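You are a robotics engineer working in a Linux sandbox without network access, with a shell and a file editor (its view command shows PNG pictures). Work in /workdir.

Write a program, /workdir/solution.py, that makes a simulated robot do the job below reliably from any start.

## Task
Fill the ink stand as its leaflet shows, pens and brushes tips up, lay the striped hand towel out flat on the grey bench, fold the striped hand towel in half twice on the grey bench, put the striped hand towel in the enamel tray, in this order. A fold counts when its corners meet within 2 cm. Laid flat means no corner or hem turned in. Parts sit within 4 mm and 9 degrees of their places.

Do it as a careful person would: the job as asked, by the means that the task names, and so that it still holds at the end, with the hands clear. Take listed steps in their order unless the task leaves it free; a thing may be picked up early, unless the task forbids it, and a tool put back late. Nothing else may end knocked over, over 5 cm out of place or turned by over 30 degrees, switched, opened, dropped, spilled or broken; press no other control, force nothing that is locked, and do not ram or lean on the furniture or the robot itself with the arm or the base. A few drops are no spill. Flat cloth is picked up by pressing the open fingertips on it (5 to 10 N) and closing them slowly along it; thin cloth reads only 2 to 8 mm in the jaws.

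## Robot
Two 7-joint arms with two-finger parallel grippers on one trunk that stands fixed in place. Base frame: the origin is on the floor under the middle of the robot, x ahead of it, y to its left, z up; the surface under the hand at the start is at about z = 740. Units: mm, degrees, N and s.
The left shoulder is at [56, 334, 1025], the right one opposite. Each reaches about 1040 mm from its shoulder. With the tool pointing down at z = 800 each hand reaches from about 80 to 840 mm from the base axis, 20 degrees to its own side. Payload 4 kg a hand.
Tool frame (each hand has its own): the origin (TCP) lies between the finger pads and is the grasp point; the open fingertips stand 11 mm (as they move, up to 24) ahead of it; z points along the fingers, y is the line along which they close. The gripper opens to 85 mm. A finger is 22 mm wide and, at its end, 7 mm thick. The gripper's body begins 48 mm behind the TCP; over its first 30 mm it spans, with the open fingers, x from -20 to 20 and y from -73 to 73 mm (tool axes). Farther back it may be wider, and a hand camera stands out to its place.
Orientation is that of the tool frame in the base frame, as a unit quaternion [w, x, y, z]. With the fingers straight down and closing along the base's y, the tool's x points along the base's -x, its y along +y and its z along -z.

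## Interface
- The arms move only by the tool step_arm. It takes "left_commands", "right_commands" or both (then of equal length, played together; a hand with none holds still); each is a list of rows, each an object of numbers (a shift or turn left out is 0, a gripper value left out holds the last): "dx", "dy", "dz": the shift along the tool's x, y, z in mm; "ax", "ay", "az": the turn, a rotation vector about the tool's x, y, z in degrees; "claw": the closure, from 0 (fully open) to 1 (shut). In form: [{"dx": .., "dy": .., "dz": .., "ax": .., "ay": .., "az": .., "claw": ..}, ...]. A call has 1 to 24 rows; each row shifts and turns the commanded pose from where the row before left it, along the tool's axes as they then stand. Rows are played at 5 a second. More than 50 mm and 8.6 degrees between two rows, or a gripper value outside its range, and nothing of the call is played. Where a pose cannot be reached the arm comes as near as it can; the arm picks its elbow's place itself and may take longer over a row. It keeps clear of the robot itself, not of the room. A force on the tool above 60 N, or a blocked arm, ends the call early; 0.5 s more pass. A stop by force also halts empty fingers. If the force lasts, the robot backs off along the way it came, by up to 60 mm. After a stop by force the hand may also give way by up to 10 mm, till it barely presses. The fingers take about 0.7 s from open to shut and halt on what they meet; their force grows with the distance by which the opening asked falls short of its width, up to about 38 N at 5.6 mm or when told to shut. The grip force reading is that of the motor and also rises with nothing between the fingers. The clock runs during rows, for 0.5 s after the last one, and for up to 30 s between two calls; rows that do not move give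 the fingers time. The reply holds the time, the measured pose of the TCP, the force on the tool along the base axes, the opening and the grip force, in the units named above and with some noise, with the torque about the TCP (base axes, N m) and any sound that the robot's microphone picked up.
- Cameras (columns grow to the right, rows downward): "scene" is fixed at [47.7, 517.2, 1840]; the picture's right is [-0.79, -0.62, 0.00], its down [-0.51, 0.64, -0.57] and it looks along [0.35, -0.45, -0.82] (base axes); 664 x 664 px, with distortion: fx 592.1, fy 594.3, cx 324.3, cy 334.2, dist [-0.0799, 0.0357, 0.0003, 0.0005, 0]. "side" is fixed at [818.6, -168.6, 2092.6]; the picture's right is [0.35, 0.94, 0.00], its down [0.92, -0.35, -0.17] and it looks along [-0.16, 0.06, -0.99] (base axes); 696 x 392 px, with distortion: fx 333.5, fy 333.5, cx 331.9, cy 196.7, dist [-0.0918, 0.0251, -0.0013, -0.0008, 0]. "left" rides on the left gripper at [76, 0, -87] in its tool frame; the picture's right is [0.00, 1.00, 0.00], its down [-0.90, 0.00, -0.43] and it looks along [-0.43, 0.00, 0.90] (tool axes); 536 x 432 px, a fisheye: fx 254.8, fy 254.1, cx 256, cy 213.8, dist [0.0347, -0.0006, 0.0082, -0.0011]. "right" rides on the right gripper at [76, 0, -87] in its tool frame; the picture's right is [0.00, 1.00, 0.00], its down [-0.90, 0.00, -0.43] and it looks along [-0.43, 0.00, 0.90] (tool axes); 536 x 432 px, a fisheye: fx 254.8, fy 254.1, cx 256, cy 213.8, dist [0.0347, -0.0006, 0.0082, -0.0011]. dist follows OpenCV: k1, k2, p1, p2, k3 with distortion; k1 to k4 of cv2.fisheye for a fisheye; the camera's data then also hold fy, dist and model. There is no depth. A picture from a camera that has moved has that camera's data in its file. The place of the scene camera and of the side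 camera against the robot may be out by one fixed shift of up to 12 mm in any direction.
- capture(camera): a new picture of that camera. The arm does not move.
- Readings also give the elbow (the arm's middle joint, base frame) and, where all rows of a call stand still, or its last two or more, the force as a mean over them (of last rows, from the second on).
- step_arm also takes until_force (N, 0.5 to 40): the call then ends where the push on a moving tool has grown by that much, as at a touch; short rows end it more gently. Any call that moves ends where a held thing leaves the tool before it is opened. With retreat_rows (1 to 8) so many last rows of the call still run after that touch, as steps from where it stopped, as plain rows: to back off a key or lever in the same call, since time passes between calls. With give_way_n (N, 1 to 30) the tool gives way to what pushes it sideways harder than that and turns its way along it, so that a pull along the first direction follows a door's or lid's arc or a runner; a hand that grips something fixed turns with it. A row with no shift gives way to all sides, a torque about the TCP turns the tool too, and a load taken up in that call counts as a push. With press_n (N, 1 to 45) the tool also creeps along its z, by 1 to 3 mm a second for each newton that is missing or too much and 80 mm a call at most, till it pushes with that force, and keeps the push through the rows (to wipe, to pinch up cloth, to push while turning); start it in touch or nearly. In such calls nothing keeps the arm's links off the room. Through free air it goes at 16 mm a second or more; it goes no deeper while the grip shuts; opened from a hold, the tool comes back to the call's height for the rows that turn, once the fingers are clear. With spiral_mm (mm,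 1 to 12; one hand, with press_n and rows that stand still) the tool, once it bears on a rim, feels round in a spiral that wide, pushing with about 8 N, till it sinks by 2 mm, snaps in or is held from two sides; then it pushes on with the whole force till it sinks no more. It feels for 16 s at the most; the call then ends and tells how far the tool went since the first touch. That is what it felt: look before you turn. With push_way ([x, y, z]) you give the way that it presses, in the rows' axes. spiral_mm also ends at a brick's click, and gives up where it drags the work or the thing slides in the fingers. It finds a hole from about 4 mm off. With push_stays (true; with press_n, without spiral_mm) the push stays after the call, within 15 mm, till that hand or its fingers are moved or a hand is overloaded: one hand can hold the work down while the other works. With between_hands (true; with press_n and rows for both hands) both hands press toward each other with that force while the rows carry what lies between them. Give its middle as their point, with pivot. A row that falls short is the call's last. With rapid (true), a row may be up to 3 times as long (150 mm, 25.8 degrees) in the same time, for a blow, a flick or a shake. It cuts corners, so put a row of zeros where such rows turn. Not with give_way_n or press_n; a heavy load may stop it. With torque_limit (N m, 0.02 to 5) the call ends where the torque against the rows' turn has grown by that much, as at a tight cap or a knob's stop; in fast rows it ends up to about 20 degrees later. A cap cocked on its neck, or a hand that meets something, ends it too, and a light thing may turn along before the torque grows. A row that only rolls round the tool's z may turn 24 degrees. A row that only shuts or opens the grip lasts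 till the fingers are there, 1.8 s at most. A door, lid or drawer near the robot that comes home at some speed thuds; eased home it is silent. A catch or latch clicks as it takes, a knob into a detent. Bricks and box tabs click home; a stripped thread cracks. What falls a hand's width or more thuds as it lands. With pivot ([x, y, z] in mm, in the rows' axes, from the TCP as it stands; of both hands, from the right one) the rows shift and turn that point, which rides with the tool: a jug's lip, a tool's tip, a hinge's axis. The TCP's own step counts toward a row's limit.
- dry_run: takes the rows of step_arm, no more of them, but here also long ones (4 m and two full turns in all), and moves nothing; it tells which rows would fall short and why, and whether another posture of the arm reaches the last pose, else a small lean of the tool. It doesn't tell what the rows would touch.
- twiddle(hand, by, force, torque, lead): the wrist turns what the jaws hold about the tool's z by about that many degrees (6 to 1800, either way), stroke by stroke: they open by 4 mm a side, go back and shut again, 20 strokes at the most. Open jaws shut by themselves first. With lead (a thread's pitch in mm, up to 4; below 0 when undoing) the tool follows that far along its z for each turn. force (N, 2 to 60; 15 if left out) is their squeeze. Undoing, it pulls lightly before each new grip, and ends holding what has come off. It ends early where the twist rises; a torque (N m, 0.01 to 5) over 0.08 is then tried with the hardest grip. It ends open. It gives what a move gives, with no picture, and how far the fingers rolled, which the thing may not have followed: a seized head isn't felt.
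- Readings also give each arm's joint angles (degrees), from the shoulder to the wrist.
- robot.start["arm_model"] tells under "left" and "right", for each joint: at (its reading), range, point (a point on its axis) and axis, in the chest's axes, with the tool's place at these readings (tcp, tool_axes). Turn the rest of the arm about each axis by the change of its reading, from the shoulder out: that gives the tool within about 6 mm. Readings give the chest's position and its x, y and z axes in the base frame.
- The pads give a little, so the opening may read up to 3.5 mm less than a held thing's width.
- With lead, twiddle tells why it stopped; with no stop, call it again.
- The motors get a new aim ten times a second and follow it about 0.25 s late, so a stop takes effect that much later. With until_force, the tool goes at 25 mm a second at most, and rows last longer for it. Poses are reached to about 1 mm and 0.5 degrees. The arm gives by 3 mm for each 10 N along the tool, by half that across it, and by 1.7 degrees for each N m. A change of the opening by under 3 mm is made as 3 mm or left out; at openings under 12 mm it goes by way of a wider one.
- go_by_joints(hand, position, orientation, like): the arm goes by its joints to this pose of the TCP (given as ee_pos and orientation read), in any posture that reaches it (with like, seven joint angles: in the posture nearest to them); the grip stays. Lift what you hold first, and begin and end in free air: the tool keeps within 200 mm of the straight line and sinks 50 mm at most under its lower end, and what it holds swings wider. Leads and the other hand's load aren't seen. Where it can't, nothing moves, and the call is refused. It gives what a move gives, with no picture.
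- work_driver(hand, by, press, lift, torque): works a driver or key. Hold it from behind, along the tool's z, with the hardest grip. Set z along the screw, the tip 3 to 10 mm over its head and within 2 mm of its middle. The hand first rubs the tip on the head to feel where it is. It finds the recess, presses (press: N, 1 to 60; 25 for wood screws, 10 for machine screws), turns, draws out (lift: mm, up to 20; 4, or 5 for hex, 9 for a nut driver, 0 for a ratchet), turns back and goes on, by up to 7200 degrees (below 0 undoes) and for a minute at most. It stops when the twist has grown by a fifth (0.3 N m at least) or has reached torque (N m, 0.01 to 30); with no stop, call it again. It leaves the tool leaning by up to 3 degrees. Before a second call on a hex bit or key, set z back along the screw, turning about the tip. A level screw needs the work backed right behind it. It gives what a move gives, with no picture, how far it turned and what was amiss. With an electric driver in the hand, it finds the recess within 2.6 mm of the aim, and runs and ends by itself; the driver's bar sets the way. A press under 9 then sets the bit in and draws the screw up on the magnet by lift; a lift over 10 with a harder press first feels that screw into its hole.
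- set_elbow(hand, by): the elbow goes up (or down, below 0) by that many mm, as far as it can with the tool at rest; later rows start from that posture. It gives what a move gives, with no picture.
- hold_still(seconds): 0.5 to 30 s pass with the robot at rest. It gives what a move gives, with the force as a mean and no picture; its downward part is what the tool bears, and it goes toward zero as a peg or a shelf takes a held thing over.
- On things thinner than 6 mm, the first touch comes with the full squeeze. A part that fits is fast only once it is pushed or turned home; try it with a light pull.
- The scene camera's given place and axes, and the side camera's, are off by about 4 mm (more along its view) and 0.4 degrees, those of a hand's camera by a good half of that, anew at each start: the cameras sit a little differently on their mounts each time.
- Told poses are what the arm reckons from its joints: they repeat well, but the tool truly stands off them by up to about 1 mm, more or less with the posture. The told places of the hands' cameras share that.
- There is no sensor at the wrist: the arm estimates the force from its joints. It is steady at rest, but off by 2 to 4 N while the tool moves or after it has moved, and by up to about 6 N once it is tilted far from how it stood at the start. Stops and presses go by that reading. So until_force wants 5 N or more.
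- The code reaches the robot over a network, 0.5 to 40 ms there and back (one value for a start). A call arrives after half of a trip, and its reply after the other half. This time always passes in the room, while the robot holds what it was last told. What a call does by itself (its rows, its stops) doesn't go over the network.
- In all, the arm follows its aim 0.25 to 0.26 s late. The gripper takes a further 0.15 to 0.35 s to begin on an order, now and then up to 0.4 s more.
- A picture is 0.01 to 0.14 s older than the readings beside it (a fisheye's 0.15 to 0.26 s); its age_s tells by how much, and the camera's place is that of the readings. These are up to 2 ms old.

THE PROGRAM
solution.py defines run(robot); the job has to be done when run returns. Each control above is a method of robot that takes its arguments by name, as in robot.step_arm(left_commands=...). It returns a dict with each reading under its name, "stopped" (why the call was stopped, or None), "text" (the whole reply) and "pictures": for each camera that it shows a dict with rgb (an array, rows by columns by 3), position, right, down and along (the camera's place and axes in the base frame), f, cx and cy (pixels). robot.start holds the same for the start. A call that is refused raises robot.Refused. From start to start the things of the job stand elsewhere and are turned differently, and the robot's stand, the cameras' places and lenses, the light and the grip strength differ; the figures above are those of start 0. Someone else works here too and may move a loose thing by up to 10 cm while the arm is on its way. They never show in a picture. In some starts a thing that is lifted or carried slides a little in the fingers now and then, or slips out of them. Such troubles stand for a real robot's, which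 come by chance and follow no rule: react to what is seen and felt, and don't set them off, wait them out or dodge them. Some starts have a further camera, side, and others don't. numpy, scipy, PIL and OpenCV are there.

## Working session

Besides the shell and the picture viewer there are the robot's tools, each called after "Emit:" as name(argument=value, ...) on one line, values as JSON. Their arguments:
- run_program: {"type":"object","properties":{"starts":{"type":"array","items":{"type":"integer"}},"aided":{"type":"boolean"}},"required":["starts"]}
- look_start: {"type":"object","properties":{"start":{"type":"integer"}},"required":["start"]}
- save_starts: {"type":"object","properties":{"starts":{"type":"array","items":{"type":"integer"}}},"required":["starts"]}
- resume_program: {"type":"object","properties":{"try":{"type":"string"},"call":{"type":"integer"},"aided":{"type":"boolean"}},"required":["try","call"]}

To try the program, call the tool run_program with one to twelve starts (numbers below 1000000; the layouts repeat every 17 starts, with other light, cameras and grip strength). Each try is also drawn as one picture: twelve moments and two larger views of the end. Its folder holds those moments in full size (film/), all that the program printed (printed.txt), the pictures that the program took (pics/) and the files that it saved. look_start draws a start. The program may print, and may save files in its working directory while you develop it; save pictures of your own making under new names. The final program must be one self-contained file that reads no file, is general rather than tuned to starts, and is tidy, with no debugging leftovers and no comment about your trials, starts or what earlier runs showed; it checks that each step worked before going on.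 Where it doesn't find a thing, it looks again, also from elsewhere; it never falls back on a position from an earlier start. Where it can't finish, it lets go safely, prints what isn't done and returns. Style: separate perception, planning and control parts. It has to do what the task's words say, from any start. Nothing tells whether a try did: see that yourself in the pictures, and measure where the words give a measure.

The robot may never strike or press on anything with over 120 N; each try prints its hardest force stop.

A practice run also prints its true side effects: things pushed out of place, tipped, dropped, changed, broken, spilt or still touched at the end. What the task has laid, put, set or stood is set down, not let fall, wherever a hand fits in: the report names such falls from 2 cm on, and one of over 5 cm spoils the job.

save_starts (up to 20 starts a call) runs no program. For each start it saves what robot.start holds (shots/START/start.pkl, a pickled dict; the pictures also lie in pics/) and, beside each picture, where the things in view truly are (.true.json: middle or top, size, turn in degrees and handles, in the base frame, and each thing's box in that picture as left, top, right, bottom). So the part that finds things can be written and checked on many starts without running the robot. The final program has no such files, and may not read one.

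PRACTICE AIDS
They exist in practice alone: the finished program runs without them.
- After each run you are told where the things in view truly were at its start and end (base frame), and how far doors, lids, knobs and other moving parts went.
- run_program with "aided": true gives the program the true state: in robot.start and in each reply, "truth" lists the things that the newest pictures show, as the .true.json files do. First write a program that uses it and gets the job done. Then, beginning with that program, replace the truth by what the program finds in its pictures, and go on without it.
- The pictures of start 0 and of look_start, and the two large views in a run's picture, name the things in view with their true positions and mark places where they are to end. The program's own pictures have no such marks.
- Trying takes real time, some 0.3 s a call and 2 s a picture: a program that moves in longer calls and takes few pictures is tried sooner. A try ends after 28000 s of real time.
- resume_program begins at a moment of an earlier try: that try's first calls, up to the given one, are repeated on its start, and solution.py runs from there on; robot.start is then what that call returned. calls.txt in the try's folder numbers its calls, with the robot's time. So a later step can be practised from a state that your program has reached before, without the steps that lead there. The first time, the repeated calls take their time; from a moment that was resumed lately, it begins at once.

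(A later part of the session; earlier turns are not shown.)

Emit:
run_program(starts=[204,205,206,208,210,211,212,213,214,217,218,220], aided=true)

```text
start 204: the program ran to its end; ended at 1203 s after 718 calls; force stops 0; side effects: studio towel is still touched; picture: runs/077_start204/film.png
truly, at the start (base frame, mm): ink stand middle [611.0, -91.0, 753.0], turned -88.0 degrees; black ink bottle middle [573.0, 121.0, 767.0], turned 173.0 degrees; red ink bottle middle [510.0, 210.0, 776.0], turned 140.0 degrees; blue ink bottle middle [513.0, 38.0, 767.0], turned 111.0 degrees; rinsing pot middle [354.0, 93.0, 766.0], turned 96.0 degrees; green dip pen middle [400.0, 264.0, 764.0], turned 0.0 degrees; orange dip pen middle [314.0, 264.0, 764.0], turned 0.0 degrees; purple ink brush middle [443.0, 264.0, 764.0], turned 0.0 degrees; yellow ink brush middle [357.0, 264.0, 764.0], turned 0.0 degrees; striped hand towel middle [462.0, -129.0, 759.0], its own corners [[419.0, -227.0, 741.0], [402.0, -89.0, 741.0], [450.0, -117.0, 813.0], [540.0, -207.0, 741.0]], 27% lying open; grey bench top [636.0, -66.0, 740.0], turned -90.0 degrees; towel tray top [411.0, -347.0, 744.0], turned -81.0 degrees; pen board middle [446.0, 264.0, 749.0], turned -90.0 degrees; enamel tray middle [411.0, -347.0, 752.0], turned -81.0 degrees; ink stand leaflet middle [856.0, -69.0, 873.0], turned -80.0 degrees
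truly, at the end (base frame, mm): ink stand middle [608.0, -89.0, 753.0], turned -89.0 degrees; black ink bottle middle [588.0, -5.0, 773.0], turned 91.0 degrees; red ink bottle middle [589.0, -59.0, 773.0], turned 91.0 degrees; blue ink bottle middle [590.0, -113.0, 773.0], turned 91.0 degrees; rinsing pot middle [592.0, -168.0, 772.0], turned 37.0 degrees; green dip pen middle [636.0, -4.0, 821.0], turned 149.0 degrees; orange dip pen middle [357.0, 23.0, 746.0], turned 46.0 degrees; purple ink brush middle [638.0, -112.0, 821.0], turned 151.0 degrees; yellow ink brush middle [291.0, 97.0, 746.0], turned -118.0 degrees; striped hand towel middle [365.0, -28.0, 754.0], its own corners [[302.0, -147.0, 750.0], [300.0, -151.0, 741.0], [292.0, 88.0, 751.0], [292.0, 89.0, 755.0]], 41% lying open; grey bench top [636.0, -66.0, 740.0], turned -90.0 degrees; towel tray top [411.0, -347.0, 744.0], turned -81.0 degrees; pen board middle [446.0, 264.0, 749.0], turned -90.0 degrees; enamel tray middle [411.0, -347.0, 752.0], turned -81.0 degrees; ink stand leaflet middle [856.0, -69.0, 873.0], turned -80.0 degrees

start 205: the program ran to its end; ended at 1203 s after 542 calls; force stops 0; side effects: none; picture: runs/077_start205/film.png
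truly, at the start (base frame, mm): ink stand middle [559.0, -173.0, 753.0], turned -97.0 degrees; black ink bottle middle [459.0, 220.0, 776.0], turned 89.0 degrees; red ink bottle middle [541.0, -1.0, 767.0], turned -51.0 degrees; blue ink bottle middle [310.0, -133.0, 767.0], turned -135.0 degrees; rinsing pot middle [458.0, 20.0, 766.0], turned -59.0 degrees; green dip pen middle [356.0, 172.0, 764.0], turned -1.0 degrees; orange dip pen middle [270.0, 174.0, 764.0], turned -1.0 degrees; purple ink brush middle [399.0, 171.0, 764.0], turned -1.0 degrees; yellow ink brush middle [313.0, 173.0, 764.0], turned -1.0 degrees; striped hand towel middle [446.0, -133.0, 765.0], its own corners [[399.0, -217.0, 743.0], [418.0, -66.0, 741.0], [408.0, -119.0, 786.0], [515.0, -206.0, 773.0]], 28% lying open; grey bench top [586.0, -166.0, 740.0], turned -90.0 degrees; towel tray top [360.0, -486.0, 744.0], turned -107.0 degrees; pen board middle [402.0, 171.0, 749.0], turned -91.0 degrees; ink stand leaflet middle [797.0, -168.0, 873.0], turned -105.0 degrees; enamel tray middle [360.0, -486.0, 752.0], turned -107.0 degrees
truly, at the end (base frame, mm): ink stand middle [559.0, -173.0, 753.0], turned -97.0 degrees; black ink bottle middle [459.0, 220.0, 776.0], turned 89.0 degrees; red ink bottle middle [541.0, -1.0, 767.0], turned -51.0 degrees; blue ink bottle middle [389.0, -165.0, 767.0], turned -173.0 degrees; rinsing pot middle [427.0, 24.0, 759.0], turned -101.0 degrees; green dip pen middle [356.0, 172.0, 764.0], turned -1.0 degrees; orange dip pen middle [270.0, 174.0, 764.0], turned -1.0 degrees; purple ink brush middle [399.0, 171.0, 764.0], turned -1.0 degrees; yellow ink brush middle [313.0, 173.0, 764.0], turned -1.0 degrees; striped hand towel middle [316.0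, -244.0, 750.0], its own corners [[312.0, -174.0, 741.0], [380.0, -337.0, 760.0], [424.0, -321.0, 746.0], [263.0, -85.0, 744.0]], 41% lying open; grey bench top [586.0, -166.0, 740.0], turned -90.0 degrees; towel tray top [360.0, -486.0, 744.0], turned -107.0 degrees; enamel tray middle [360.0, -486.0, 752.0], turned -107.0 degrees; ink stand leaflet middle [797.0, -168.0, 873.0], turned -105.0 degrees

start 206: the program ran to its end; ended at 1201 s after 599 calls; force stops 0; side effects: is pot is still touched; studio towel is still touched; picture: runs/077_start206/film.png
truly, at the start (base frame, mm): ink stand middle [582.0, -105.0, 753.0], turned -89.0 degrees; black ink bottle middle [495.0, -174.0, 767.0], turned 141.0 degrees; red ink bottle middle [601.0, 122.0, 767.0], turned 116.0 degrees; blue ink bottle middle [451.0, -1.0, 767.0], turned -92.0 degrees; rinsing pot middle [290.0, -40.0, 766.0], turned -84.0 degrees; green dip pen middle [350.0, 214.0, 764.0], turned 0.0 degrees; orange dip pen middle [264.0, 214.0, 764.0], turned 0.0 degrees; purple ink brush middle [393.0, 214.0, 764.0], turned 0.0 degrees; yellow ink brush middle [307.0, 214.0, 764.0], turned 0.0 degrees; striped hand towel middle [450.0, -105.0, 763.0], its own corners [[406.0, -195.0, 741.0], [373.0, -61.0, 741.0], [432.0, -48.0, 790.0], [509.0, -147.0, 741.0]], 24% lying open; grey bench top [586.0, -116.0, 740.0], turned -90.0 degrees; towel tray top [396.0, -401.0, 744.0], turned -91.0 degrees; pen board middle [396.0, 214.0, 749.0], turned -90.0 degrees; ink stand leaflet middle [782.0, -113.0, 873.0], turned -101.0 degrees; enamel tray middle [396.0, -401.0, 752.0], turned -91.0 degrees
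truly, at the end (base frame, mm): ink stand middle [582.0, -105.0, 753.0], turned -89.0 degrees; black ink bottle middle [495.0, -174.0, 767.0], turned 141.0 degrees; red ink bottle middle [601.0, 122.0, 767.0], turned 116.0 degrees; blue ink bottle middle [488.0, -7.0, 767.0], turned -96.0 degrees; rinsing pot middle [173.0, -35.0, 753.0], turned -73.0 degrees; green dip pen middle [350.0, 214.0, 764.0], turned 0.0 degrees; orange dip pen middle [264.0, 214.0, 764.0], turned 0.0 degrees; purple ink brush middle [393.0, 214.0, 764.0], turned 0.0 degrees; yellow ink brush middle [307.0, 214.0, 764.0], turned 0.0 degrees; striped hand towel middle [387.0, 131.0, 1105.0], its own corners [[376.0, 93.0, 1246.0], [368.0, 154.0, 993.0], [393.0, 225.0, 932.0], [405.0, 172.0, 1115.0]], 11% lying open; grey bench top [586.0, -116.0, 740.0], turned -90.0 degrees; towel tray top [396.0, -401.0, 744.0], turned -91.0 degrees; pen board middle [396.0, 214.0, 749.0], turned -90.0 degrees

start 208: the program ran to its end; ended at 1203 s after 702 calls; force stops 0; side effects: studio towel is still touched; picture: runs/077_start208/film.png
truly, at the start (base frame, mm): ink stand middle [629.0, -116.0, 753.0], turned -87.0 degrees; black ink bottle middle [526.0, 335.0, 771.0], turned -30.0 degrees; red ink bottle middle [519.0, -4.0, 767.0], turned 71.0 degrees; blue ink bottle middle [328.0, 55.0, 767.0], turned -20.0 degrees; rinsing pot middle [515.0, 418.0, 766.0], turned 74.0 degrees; green dip pen middle [400.0, 214.0, 764.0], turned 0.0 degrees; orange dip pen middle [314.0, 214.0, 764.0], turned 0.0 degrees; purple ink brush middle [443.0, 214.0, 764.0], turned 0.0 degrees; yellow ink brush middle [357.0, 214.0, 764.0], turned 0.0 degrees; striped hand towel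 middle [403.0, -103.0, 761.0], its own corners [[358.0, -192.0, 741.0], [338.0, -52.0, 741.0], [359.0, -82.0, 790.0], [483.0, -204.0, 741.0]], 28% lying open; grey bench top [636.0, -116.0, 740.0], turned -90.0 degrees; towel tray top [410.0, -419.0, 744.0], turned -106.0 degrees; pen board middle [446.0, 214.0, 749.0], turned -90.0 degrees; enamel tray middle [410.0, -419.0, 752.0], turned -106.0 degrees; ink stand leaflet middle [867.0, -121.0, 873.0], turned -98.0 degrees
truly, at the end (base frame, mm): ink stand middle [634.0, -94.0, 753.0], turned -80.0 degrees; black ink bottle middle [602.0, -14.0, 773.0], turned -80.0 degrees; red ink bottle middle [612.0, -67.0, 773.0], turned 10.0 degrees; blue ink bottle middle [621.0, -121.0, 773.0], turned -80.0 degrees; rinsing pot middle [631.0, -176.0, 772.0], turned -19.0 degrees; green dip pen middle [649.0, -6.0, 821.0], turned 99.0 degrees; orange dip pen middle [658.0, -59.0, 821.0], turned 131.0 degrees; purple ink brush middle [668.0, -113.0, 821.0], turned 161.0 degrees; yellow ink brush middle [677.0, -168.0, 821.0], turned 101.0 degrees; striped hand towel middle [404.0, -121.0, 741.0], its own corners [[284.0, -302.0, 749.0], [271.0, 47.0, 741.0], [526.0, 58.0, 741.0], [539.0, -292.0, 741.0]], 100% lying open; grey bench top [636.0, -116.0, 740.0], turned -90.0 degrees; towel tray top [410.0, -419.0, 744.0], turned -106.0 degrees; enamel tray middle [410.0, -419.0, 752.0], turned -106.0 degrees; pen board middle [446.0, 214.0, 749.0], turned -90.0 degrees; ink stand leaflet middle [867.0, -121.0, 873.0], turned -98.0 degrees; scenery board middle [796.0, 224.0, 566.0], turned -90.0 degrees

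start 210: the program ran to its end; ended at 1201 s after 544 calls; force stops 0; side effects: studio towel is still touched; picture: runs/077_start210/film.png
truly, at the start (base frame, mm): ink stand middle [588.0, -126.0, 753.0], turned -93.0 degrees; black ink bottle middle [444.0, 257.0, 776.0], turned 50.0 degrees; red ink bottle middle [328.0, 43.0, 767.0], turned -32.0 degrees; blue ink bottle middle [447.0, 371.0, 767.0], turned 6.0 degrees; rinsing pot middle [479.0, -71.0, 766.0], turned -72.0 degrees; green dip pen middle [350.0, 214.0, 764.0], turned 0.0 degrees; orange dip pen middle [264.0, 214.0, 764.0], turned 0.0 degrees; purple ink brush middle [393.0, 214.0, 764.0], turned 0.0 degrees; yellow ink brush middle [307.0, 214.0, 764.0], turned 0.0 degrees; striped hand towel middle [438.0, -164.0, 757.0], its own corners [[425.0, -241.0, 741.0], [366.0, -105.0, 741.0], [389.0, -154.0, 761.0], [522.0, -240.0, 741.0]], 26% lying open; grey bench top [586.0, -116.0, 740.0], turned -90.0 degrees; towel tray top [385.0, -402.0, 744.0], turned -105.0 degrees; pen board middle [396.0, 214.0, 749.0], turned -90.0 degrees; enamel tray middle [385.0, -402.0, 752.0], turned -105.0 degrees; ink stand leaflet middle [823.0, -106.0, 873.0], turned -89.0 degrees
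truly, at the end (base frame, mm): ink stand middle [588.0, -126.0, 753.0], turned -93.0 degrees; black ink bottle middle [444.0, 257.0, 776.0], turned 50.0 degrees; red ink bottle middle [263.0, 58.0, 767.0], turned -42.0 degrees; blue ink bottle middle [447.0, 371.0, 767.0], turned 6.0 degrees; rinsing pot middle [520.0, -76.0, 766.0], turned -74.0 degrees; green dip pen middle [350.0, 214.0, 764.0], turned 0.0 degrees; orange dip pen middle [264.0, 214.0, 764.0], turned 0.0 degrees; purple ink brush middle [393.0, 214.0, 764.0], turned 0.0 degrees; yellow ink brush middle [307.0, 214.0, 764.0], turned 0.0 degrees; striped hand towel middle [362.0, -165.0, 752.0], its own corners [[372.0, -364.0, 800.0], [433.0, -90.0, 741.0], [286.0, 30.0, 751.0], [376.0, -178.0, 741.0]], 48% lying open; grey bench top [586.0, -116.0, 740.0], turned -90.0 degrees; towel tray top [385.0, -402.0, 744.0], turned -105.0 degrees; enamel tray middle [385.0, -402.0, 752.0], turned -105.0 degrees; pen board middle [396.0, 214.0, 749.0], turned -90.0 degrees

start 211: the program ran to its end; ended at 1206 s after 622 calls; force stops 0; side effects: none; picture: runs/077_start211/film.png
truly, at the start (base frame, mm): ink stand middle [574.0, -222.0, 753.0], turned -86.0 degrees; black ink bottle middle [687.0, 35.0, 767.0], turned 56.0 degrees; red ink bottle middle [446.0, 246.0, 767.0], turned 120.0 degrees; blue ink bottle middle [557.0, -28.0, 767.0], turned 144.0 degrees; rinsing pot middle [432.0, -104.0, 766.0], turned 32.0 degrees; green dip pen middle [350.0, 114.0, 764.0], turned 0.0 degrees; orange dip pen middle [264.0, 114.0, 764.0], turned 0.0 degrees; purple ink brush middle [393.0, 114.0, 764.0], turned 0.0 degrees; yellow ink brush middle [307.0, 114.0, 764.0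], turned 0.0 degrees; striped hand towel middle [393.0, -174.0, 763.0], its own corners [[365.0, -265.0, 741.0], [336.0, -101.0, 742.0], [425.0, -104.0, 796.0], [490.0, -241.0, 741.0]], 24% lying open; grey bench top [586.0, -216.0, 740.0], turned -90.0 degrees; towel tray top [376.0, -530.0, 744.0], turned -92.0 degrees; pen board middle [396.0, 114.0, 749.0], turned -90.0 degrees; ink stand leaflet middle [818.0, -223.0, 873.0], turned -87.0 degrees; enamel tray middle [376.0, -530.0, 752.0], turned -92.0 degrees
truly, at the end (base frame, mm): ink stand middle [574.0, -222.0, 753.0], turned -86.0 degrees; black ink bottle middle [687.0, 35.0, 767.0], turned 56.0 degrees; red ink bottle middle [446.0, 246.0, 767.0], turned 120.0 degrees; blue ink bottle middle [557.0, -28.0, 767.0], turned 144.0 degrees; rinsing pot middle [451.0, -104.0, 766.0], turned 33.0 degrees; green dip pen middle [350.0, 114.0, 764.0], turned 0.0 degrees; orange dip pen middle [264.0, 114.0, 764.0], turned 0.0 degrees; purple ink brush middle [393.0, 114.0, 764.0], turned 0.0 degrees; yellow ink brush middle [307.0, 114.0, 764.0], turned 0.0 degrees; striped hand towel middle [283.0, -205.0, 738.0], its own corners [[404.0, -383.0, 742.0], [401.0, -27.0, 741.0], [168.0, -32.0, 707.0], [177.0, -366.0, 716.0]], 90% lying open; grey bench top [586.0, -216.0, 740.0], turned -90.0 degrees; towel tray top [376.0, -530.0, 744.0], turned -92.0 degrees; enamel tray middle [376.0, -530.0, 752.0], turned -92.0 degrees

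start 212: the program ran to its end; ended at 1203 s after 558 calls; force stops 0; side effects: none; picture: runs/077_start212/film.png
truly, at the start (base frame, mm): ink stand middle [689.0, -97.0, 753.0], turned -109.0 degrees; black ink bottle middle [626.0, 167.0, 776.0], turned 43.0 degrees; red ink bottle middle [747.0, 168.0, 767.0], turned 107.0 degrees; blue ink bottle middle [570.0, 15.0, 767.0], turned -106.0 degrees; rinsing pot middle [509.0, 58.0, 766.0], turned -49.0 degrees; green dip pen middle [450.0, 214.0, 764.0], turned 0.0 degrees; orange dip pen middle [364.0, 214.0, 764.0], turned 0.0 degrees; purple ink brush middle [493.0, 214.0, 764.0], turned 0.0 degrees; yellow ink brush middle [407.0, 214.0, 764.0], turned 0.0 degrees; striped hand towel middle [506.0, -53.0, 758.0], its own corners [[443.0, -141.0, 742.0], [441.0, 3.0, 741.0], [492.0, -75.0, 795.0], [589.0, -147.0, 741.0]], 29% lying open; grey bench top [686.0, -116.0, 740.0], turned -90.0 degrees; towel tray top [465.0, -421.0, 744.0], turned -87.0 degrees; pen board middle [496.0, 214.0, 749.0], turned -90.0 degrees; enamel tray middle [465.0, -421.0, 752.0], turned -87.0 degrees; ink stand leaflet middle [891.0, -103.0, 873.0], turned -93.0 degrees
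truly, at the end (base frame, mm): ink stand middle [689.0, -97.0, 753.0], turned -109.0 degrees; black ink bottle middle [626.0, 167.0, 776.0], turned 43.0 degrees; red ink bottle middle [747.0, 168.0, 767.0], turned 107.0 degrees; blue ink bottle middle [633.0, -12.0, 767.0], turned -81.0 degrees; rinsing pot middle [488.0, 49.0, 766.0], turned -44.0 degrees; green dip pen middle [450.0, 214.0, 764.0], turned 0.0 degrees; orange dip pen middle [364.0, 214.0, 764.0], turned 0.0 degrees; purple ink brush middle [493.0, 214.0, 764.0], turned 0.0 degrees; yellow ink brush middle [407.0, 214.0, 764.0], turned 0.0 degrees; striped hand towel middle [368.0, -89.0, 733.0], its own corners [[468.0, 79.0, 776.0], [481.0, -266.0, 742.0], [291.0, -259.0, 678.0], [288.0, 77.0, 681.0]], 77% lying open; grey bench top [686.0, -116.0, 740.0], turned -90.0 degrees; towel tray top [465.0, -421.0, 744.0], turned -87.0 degrees; enamel tray middle [465.0, -421.0, 752.0], turned -87.0 degrees

start 213: the program ran to its end; ended at 1201 s after 597 calls; force stops 0; side effects: studio towel is still touched; picture: runs/077_start213/film.png
truly, at the start (base frame, mm): ink stand middle [560.0, -227.0, 753.0], turned -87.0 degrees; black ink bottle middle [508.0, 185.0, 776.0], turned -24.0 degrees; red ink bottle middle [551.0, -45.0, 767.0], turned -92.0 degrees; blue ink bottle middle [470.0, -67.0, 767.0], turned 56.0 degrees; rinsing pot middle [342.0, -33.0, 766.0], turned 155.0 degrees; green dip pen middle [350.0, 114.0, 764.0], turned 0.0 degrees; orange dip pen middle [264.0, 114.0, 764.0], turned 0.0 degrees; purple ink brush middle [393.0, 114.0, 764.0], turned 0.0 degrees; yellow ink brush middle [307.0, 114.0, 764.0], turned 0.0 degrees; striped hand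 towel middle [393.0, -183.0, 760.0], its own corners [[328.0, -261.0, 743.0], [337.0, -117.0, 741.0], [404.0, -105.0, 771.0], [469.0, -263.0, 743.0]], 25% lying open; grey bench top [586.0, -216.0, 740.0], turned -90.0 degrees; towel tray top [384.0, -496.0, 744.0], turned -101.0 degrees; pen board middle [396.0, 114.0, 749.0], turned -90.0 degrees; ink stand leaflet middle [824.0, -202.0, 873.0], turned -90.0 degrees; enamel tray middle [384.0, -496.0, 752.0], turned -101.0 degrees
truly, at the end (base frame, mm): ink stand middle [587.0, -194.0, 753.0], turned -91.0 degrees; black ink bottle middle [571.0, -110.0, 773.0], turned -91.0 degrees; red ink bottle middle [570.0, -164.0, 773.0], turned -91.0 degrees; blue ink bottle middle [569.0, -218.0, 773.0], turned -1.0 degrees; rinsing pot middle [568.0, -274.0, 772.0], turned 104.0 degrees; green dip pen middle [620.0, -105.0, 825.0], turned 124.0 degrees; orange dip pen middle [264.0, 114.0, 764.0], turned 0.0 degrees; purple ink brush middle [393.0, 114.0, 764.0], turned 0.0 degrees; yellow ink brush middle [307.0, 114.0, 764.0], turned 0.0 degrees; striped hand towel middle [284.0, -206.0, 822.0], its own corners [[289.0, -46.0, 832.0], [290.0, -340.0, 848.0], [287.0, -327.0, 831.0], [267.0, -83.0, 743.0]], 21% lying open; grey bench top [586.0, -216.0, 740.0], turned -90.0 degrees; towel tray top [384.0, -498.0, 744.0], turned -100.0 degrees; enamel tray middle [384.0, -498.0, 752.0], turned -100.0 degrees; pen board middle [396.0, 114.0, 749.0], turned -90.0 degrees

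start 214: the program ran to its end; ended at 1204 s after 567 calls; force stops 0; side effects: studio towel is still touched; picture: runs/077_start214/film.png
truly, at the start (base frame, mm): ink stand middle [568.0, -124.0, 753.0], turned -103.0 degrees; black ink bottle middle [429.0, 71.0, 756.0], turned -97.0 degrees; red ink bottle middle [565.0, 73.0, 767.0], turned -22.0 degrees; blue ink bottle middle [645.0, 75.0, 767.0], turned 1.0 degrees; rinsing pot middle [322.0, -20.0, 766.0], turned -167.0 degrees; green dip pen middle [350.0, 214.0, 764.0], turned 0.0 degrees; orange dip pen middle [264.0, 214.0, 764.0], turned 0.0 degrees; purple ink brush middle [393.0, 214.0, 764.0], turned 0.0 degrees; yellow ink brush middle [307.0, 214.0, 764.0], turned 0.0 degrees; striped hand towel middle [375.0, -88.0, 760.0], its own corners [[294.0, -170.0, 741.0], [292.0, -56.0, 742.0], [444.0, 31.0, 741.0], [443.0, -171.0, 741.0]], 34% lying open; grey bench top [586.0, -116.0, 740.0], turned -90.0 degrees; towel tray top [401.0, -427.0, 744.0], turned -98.0 degrees; pen board middle [396.0, 214.0, 749.0], turned -90.0 degrees; ink stand leaflet middle [790.0, -86.0, 873.0], turned -91.0 degrees; enamel tray middle [401.0, -427.0, 752.0], turned -98.0 degrees
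truly, at the end (base frame, mm): ink stand middle [568.0, -124.0, 753.0], turned -103.0 degrees; black ink bottle middle [429.0, 72.0, 756.0], turned -97.0 degrees; red ink bottle middle [565.0, 73.0, 767.0], turned -22.0 degrees; blue ink bottle middle [645.0, 75.0, 767.0], turned 1.0 degrees; rinsing pot middle [235.0, 10.0, 766.0], turned -163.0 degrees; green dip pen middle [350.0, 214.0, 764.0], turned 0.0 degrees; orange dip pen middle [264.0, 214.0, 764.0], turned 0.0 degrees; purple ink brush middle [393.0, 214.0, 764.0], turned 0.0 degrees; yellow ink brush middle [307.0, 214.0, 764.0], turned 0.0 degrees; striped hand towel middle [349.0, -67.0, 769.0], its own corners [[365.0, 84.0, 747.0], [424.0, -243.0, 741.0], [293.0, -238.0, 837.0], [273.0, 97.0, 834.0]], 58% lying open; grey bench top [586.0, -116.0, 740.0], turned -90.0 degrees; towel tray top [401.0, -427.0, 744.0], turned -98.0 degrees; pen board middle [396.0, 214.0, 749.0], turned -90.0 degrees; enamel tray middle [401.0, -427.0, 752.0], turned -98.0 degrees

start 217: the program ran to its end; ended at 1200 s after 589 calls; force stops 0; side effects: studio towel is still touched; picture: runs/077_start217/film.png
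truly, at the start (base frame, mm): ink stand middle [580.0, -144.0, 753.0], turned -93.0 degrees; red ink bottle middle [375.0, 297.0, 767.0], turned 40.0 degrees; blue ink bottle middle [456.0, -1.0, 767.0], turned -131.0 degrees; rinsing pot middle [632.0, 158.0, 766.0], turned 169.0 degrees; green dip pen middle [350.0, 164.0, 764.0], turned 0.0 degrees; orange dip pen middle [264.0, 164.0, 764.0], turned 0.0 degrees; purple ink brush middle [393.0, 164.0, 764.0], turned 0.0 degrees; yellow ink brush middle [307.0, 164.0, 764.0], turned 0.0 degrees; striped hand towel middle [461.0, -130.0, 768.0], its own corners [[425.0, -220.0, 741.0], [385.0, -85.0, 741.0], [462.0, -99.0, 831.0], [542.0, -191.0, 767.0]], 27% lying open; grey bench top [586.0, -166.0, 740.0], turned -90.0 degrees; towel tray top [382.0, -476.0, 744.0], turned -62.0 degrees; ink stand leaflet middle [811.0, -136.0, 873.0], turned -76.0 degrees; pen board middle [396.0, 164.0, 749.0], turned -90.0 degrees; enamel tray middle [382.0, -476.0, 752.0], turned -62.0 degrees
truly, at the end (base frame, mm): ink stand middle [580.0, -144.0, 753.0], turned -93.0 degrees; black ink bottle middle [506.0, -128.0, 767.0], turned -179.0 degrees; red ink bottle middle [375.0, 297.0, 767.0], turned 40.0 degrees; blue ink bottle middle [502.0, -6.0, 767.0], turned -120.0 degrees; rinsing pot middle [632.0, 158.0, 766.0], turned 169.0 degrees; green dip pen middle [350.0, 164.0, 764.0], turned 0.0 degrees; orange dip pen middle [264.0, 164.0, 764.0], turned 0.0 degrees; purple ink brush middle [393.0, 164.0, 764.0], turned 0.0 degrees; yellow ink brush middle [307.0, 164.0, 764.0], turned 0.0 degrees; striped hand towel middle [444.0, -142.0, 751.0], its own corners [[438.0, 3.0, 745.0], [450.0, -322.0, 758.0],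 [404.0, -259.0, 741.0], [451.0, 35.0, 745.0]], 35% lying open; grey bench top [586.0, -166.0, 740.0], turned -90.0 degrees; enamel tray middle [382.0, -476.0, 752.0], turned -62.0 degrees; pen board middle [396.0, 164.0, 749.0], turned -90.0 degrees; ink stand leaflet middle [811.0, -136.0, 873.0], turned -76.0 degrees

start 218: the program ran to its end; ended at 1204 s after 623 calls; force stops 0; side effects: studio towel is still touched; picture: runs/077_start218/film.png
truly, at the start (base frame, mm): ink stand middle [558.0, -126.0, 753.0], turned -83.0 degrees; black ink bottle middle [425.0, 54.0, 767.0], turned -86.0 degrees; red ink bottle middle [486.0, 359.0, 756.0], turned 1.0 degrees; blue ink bottle middle [596.0, 103.0, 767.0], turned -174.0 degrees; rinsing pot middle [532.0, 232.0, 775.0], turned -121.0 degrees; green dip pen middle [350.0, 214.0, 764.0], turned 0.0 degrees; orange dip pen middle [264.0, 214.0, 764.0], turned 0.0 degrees; purple ink brush middle [393.0, 214.0, 764.0], turned 0.0 degrees; yellow ink brush middle [307.0, 214.0, 764.0], turned 0.0 degrees; striped hand towel middle [357.0, -59.0, 759.0], its own corners [[297.0, -148.0, 741.0], [290.0, -10.0, 741.0], [347.0, -76.0, 792.0], [429.0, -133.0, 741.0]], 27% lying open; grey bench top [586.0, -116.0, 740.0], turned -90.0 degrees; towel tray top [365.0, -411.0, 744.0], turned -93.0 degrees; ink stand leaflet middle [800.0, -123.0, 873.0], turned -85.0 degrees; pen board middle [396.0, 214.0, 749.0], turned -90.0 degrees; enamel tray middle [365.0, -411.0, 752.0], turned -93.0 degrees
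truly, at the end (base frame, mm): ink stand middle [558.0, -128.0, 753.0], turned -83.0 degrees; black ink bottle middle [531.0, -47.0, 773.0], turned -83.0 degrees; red ink bottle middle [537.0, -100.0, 773.0], turned 97.0 degrees; blue ink bottle middle [544.0, -154.0, 773.0], turned -173.0 degrees; rinsing pot middle [550.0, -209.0, 772.0], turned -158.0 degrees; green dip pen middle [350.0, 214.0, 764.0], turned 0.0 degrees; orange dip pen middle [264.0, 214.0, 764.0], turned 0.0 degrees; purple ink brush middle [393.0, 214.0, 764.0], turned 0.0 degrees; yellow ink brush middle [307.0, 214.0, 764.0], turned 0.0 degrees; striped hand towel middle [333.0, -115.0, 935.0], its own corners [[323.0, 44.0, 1028.0], [320.0, -277.0, 1013.0], [339.0, -274.0, 820.0], [295.0, 51.0, 840.0]], 23% lying open; grey bench top [586.0, -116.0, 740.0], turned -90.0 degrees; towel tray top [365.0, -411.0, 744.0], turned -93.0 degrees; enamel tray middle [365.0, -411.0, 752.0], turned -93.0 degrees; pen board middle [396.0, 214.0, 749.0], turned -90.0 degrees

start 220: the program ran to its end; ended at 1207 s after 596 calls; force stops 0; side effects: studio towel is still touched; picture: runs/077_start220/film.png
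truly, at the start (base frame, mm): ink stand middle [594.0, -109.0, 753.0], turned -92.0 degrees; black ink bottle middle [471.0, -50.0, 767.0], turned 148.0 degrees; red ink bottle middle [723.0, 132.0, 767.0], turned 99.0 degrees; blue ink bottle middle [621.0, 173.0, 767.0], turned -66.0 degrees; rinsing pot middle [463.0, 31.0, 766.0], turned -92.0 degrees; green dip pen middle [350.0, 214.0, 764.0], turned 0.0 degrees; orange dip pen middle [264.0, 214.0, 764.0], turned 0.0 degrees; purple ink brush middle [393.0, 214.0, 764.0], turned 0.0 degrees; yellow ink brush middle [307.0, 214.0, 764.0], turned 0.0 degrees; striped hand towel middle [456.0, -114.0, 762.0], its own corners [[435.0, -197.0, 742.0], [389.0, -49.0, 741.0], [417.0, -168.0, 794.0], [546.0, -171.0, 766.0]], 21% lying open; grey bench top [586.0, -116.0, 740.0], turned -90.0 degrees; towel tray top [362.0, -401.0, 744.0], turned -92.0 degrees; ink stand leaflet middle [808.0, -145.0, 873.0], turned -89.0 degrees; enamel tray middle [362.0, -401.0, 752.0], turned -92.0 degrees; pen board middle [396.0, 214.0, 749.0], turned -90.0 degrees
truly, at the end (base frame, mm): ink stand middle [594.0, -109.0, 753.0], turned -92.0 degrees; black ink bottle middle [517.0, -46.0, 767.0], turned 176.0 degrees; red ink bottle middle [723.0, 132.0, 767.0], turned 99.0 degrees; blue ink bottle middle [621.0, 173.0, 767.0], turned -66.0 degrees; rinsing pot middle [528.0, 18.0, 766.0], turned -101.0 degrees; green dip pen middle [350.0, 214.0, 764.0], turned 0.0 degrees; orange dip pen middle [264.0, 214.0, 764.0], turned 0.0 degrees; purple ink brush middle [393.0, 214.0, 764.0], turned 0.0 degrees; yellow ink brush middle [307.0, 214.0, 764.0], turned 0.0 degrees; striped hand towel middle [283.0, -92.0, 739.0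], its own corners [[376.0, 73.0, 757.0], [404.0, -247.0, 742.0], [187.0, -272.0, 711.0], [193.0, 70.0, 715.0]], 83% lying open; grey bench top [586.0, -116.0, 740.0], turned -90.0 degrees; towel tray top [362.0, -402.0, 744.0], turned -92.0 degrees; pen board middle [396.0, 214.0, 749.0], turned -90.0 degrees; enamel tray middle [362.0, -402.0, 752.0], turned -92.0 degrees; ink stand leaflet middle [808.0, -145.0, 873.0], turned -89.0 degrees; scenery board middle [746.0, 224.0, 566.0], turned -90.0 degrees
```

```bash
cd /workdir; for d in runs/077_*; do echo "== $d"; grep -n -A14 "CRASH" $d/log.txt | head -24 | cut -c1-160 | tail -6; grep -n "UNFINISHED\|DONE\|LIMIT" $d/log.txt | cut -c1-160; done
```

```text
== runs/077_start204
555-    ~~~~~~~~~^^^^^^
556-  File "solution.py", line 2249, in seat
557-    frame = self.locate(part)
558-  File "solution.py", line 2237, in locate
559-    self.move_towel_aside()
560-    ~~~~~~~~~~~~~~~~~~~~~^^
548:    try: step(); log('*',name,'DONE t%.0f'%SPY.last['t'])
785:* LIMIT
== runs/077_start205
23-                                                         ~~~~~~~~~~~~^^^^^^^^^^^^^^^^^^^^^^^
24-TypeError: Worker.pinch() missing 2 required positional arguments: 'inward' and 'layered'
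25-
26-  #15 t36 R 9 [ 429.1 -350.8 1077.2] w85.1 g0 F [1.4 1.9 1.3]  
27-  #16 t37 L 5 [ 429.6  279.4 1077.2] w85.1 g0 F [-1.8  0.6  0.5]  
28-  #18 cap left survey<__init__ wall 65
16:    try: step(); log('*',name,'DONE t%.0f'%SPY.last['t'])
691:* LIMIT
== runs/077_start206
19-                                                         ~~~~~~~~~~~~^^^^^^^^^^^^^^^^^^^^^^^
20-TypeError: Worker.pinch() missing 2 required positional arguments: 'inward' and 'layered'
21-
22-  #13 t29 R 10 [ 429.7 -351.1 1076.9] w85.3 g0 F [ 0.7  1.1 -1.4]  
23-  #14 t32 L 5 [ 429.1  280.7 1076.4] w85.3 g0 F [0.1 0.  0.8]  
24-  #16 cap left survey<__init__ wall 62
12:    try: step(); log('*',name,'DONE t%.0f'%SPY.last['t'])
774:* LIMIT
== runs/077_start208
443:* STAND DONE t649
828:* LIMIT
== runs/077_start210
23-                                                         ~~~~~~~~~~~~^^^^^^^^^^^^^^^^^^^^^^^
24-TypeError: Worker.pinch() missing 2 required positional arguments: 'inward' and 'layered'
25-
26-  #15 t34 R 10 [ 428.8 -350.8 1076.8] w85.3 g0 F [ 0.9  1.4 -1.3]  
27-  #16 t35 L 5 [ 428.   280.3 1076.1] w85.3 g0 F [ 0.2 -1.2 -2. ]  
28-  #18 cap left survey<__init__ wall 64
16:    try: step(); log('*',name,'DONE t%.0f'%SPY.last['t'])
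714:* LIMIT
== runs/077_start211
19-                                                         ~~~~~~~~~~~~^^^^^^^^^^^^^^^^^^^^^^^
20-TypeError: Worker.pinch() missing 2 required positional arguments: 'inward' and 'layered'
21-
22-  #13 t28 R 9 [ 429.  -350.3 1076.7] w85.1 g0 F [-0.9 -0.1 -0.9]  
23-  #14 t30 L 5 [ 429.4  280.7 1076.6] w85.1 g0 F [ 0.  -1.7  0.6]  
24-  #16 cap left survey<__init__ wall 60
12:    try: step(); log('*',name,'DONE t%.0f'%SPY.last['t'])
834:* LIMIT
== runs/077_start212
19-                                                         ~~~~~~~~~~~~^^^^^^^^^^^^^^^^^^^^^^^
20-TypeError: Worker.pinch() missing 2 required positional arguments: 'inward' and 'layered'
21-
22-  #13 t30 R 11 [ 428.2 -350.5 1077.1] w84.7 g0 F [-0.6  0.2  1. ]  
23-  #14 t32 L 5 [ 428.9  280.2 1076. ] w85.1 g0 F [ 0.1 -1.5  1. ]  
24-  #16 cap left survey<__init__ wall 60
12:    try: step(); log('*',name,'DONE t%.0f'%SPY.last['t'])
688:* LIMIT
== runs/077_start213
188-    ~~~~~~~~~^^^^^^
189-  File "solution.py", line 2249, in seat
190-    frame = self.locate(part)
191-  File "solution.py", line 2237, in locate
192-    self.move_towel_aside()
193-    ~~~~~~~~~~~~~~~~~~~~~^^
181:    try: step(); log('*',name,'DONE t%.0f'%SPY.last['t'])
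738:* LIMIT
== runs/077_start214
19-                                                         ~~~~~~~~~~~~^^^^^^^^^^^^^^^^^^^^^^^
20-TypeError: Worker.pinch() missing 2 required positional arguments: 'inward' and 'layered'
21-
22-  #13 t30 R 10 [ 429.4 -350.2 1076.6] w85.2 g0 F [ 0.1 -0.7  1.4]  
23-  #14 t32 L 5 [ 429.3  280.4 1076.4] w85.2 g0 F [0.  1.7 1.2]  
24-  #16 cap left survey<__init__ wall 58
12:    try: step(); log('*',name,'DONE t%.0f'%SPY.last['t'])
725:* LIMIT
== runs/077_start217
21-                                                         ~~~~~~~~~~~~^^^^^^^^^^^^^^^^^^^^^^^
22-TypeError: Worker.pinch() missing 2 required positional arguments: 'inward' and 'layered'
23-
24-  #14 t33 R 9 [ 429.  -350.1 1075.6] w85.3 g0 F [ 0.7 -1.3  0.7]  
25-  #15 t34 L 5 [ 428.5  280.  1076.2] w85.3 g0 F [0.  1.1 1.7]  
26-  #17 cap left survey<__init__ wall 63
14:    try: step(); log('*',name,'DONE t%.0f'%SPY.last['t'])
744:* LIMIT
== runs/077_start218
195:* STAND UNFINISHED not in the ink stand: green dip pen, orange dip pen, purple ink brush, yellow ink brush
752:* LIMIT
== runs/077_start220
19-                                                         ~~~~~~~~~~~~^^^^^^^^^^^^^^^^^^^^^^^
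20-TypeError: Worker.pinch() missing 2 required positional arguments: 'inward' and 'layered'
21-
22-  #13 t30 R 9 [ 428.8 -350.2 1077.1] w85.2 g0 F [ 0.6 -2.6  0.6]  
23-  #14 t32 L 5 [ 429.3  281.1 1076. ] w85.2 g0 F [-1.5 -0.3 -1.2]  
24-  #16 cap left survey<__init__ wall 59
12:    try: step(); log('*',name,'DONE t%.0f'%SPY.last['t'])
761:* LIMIT
```

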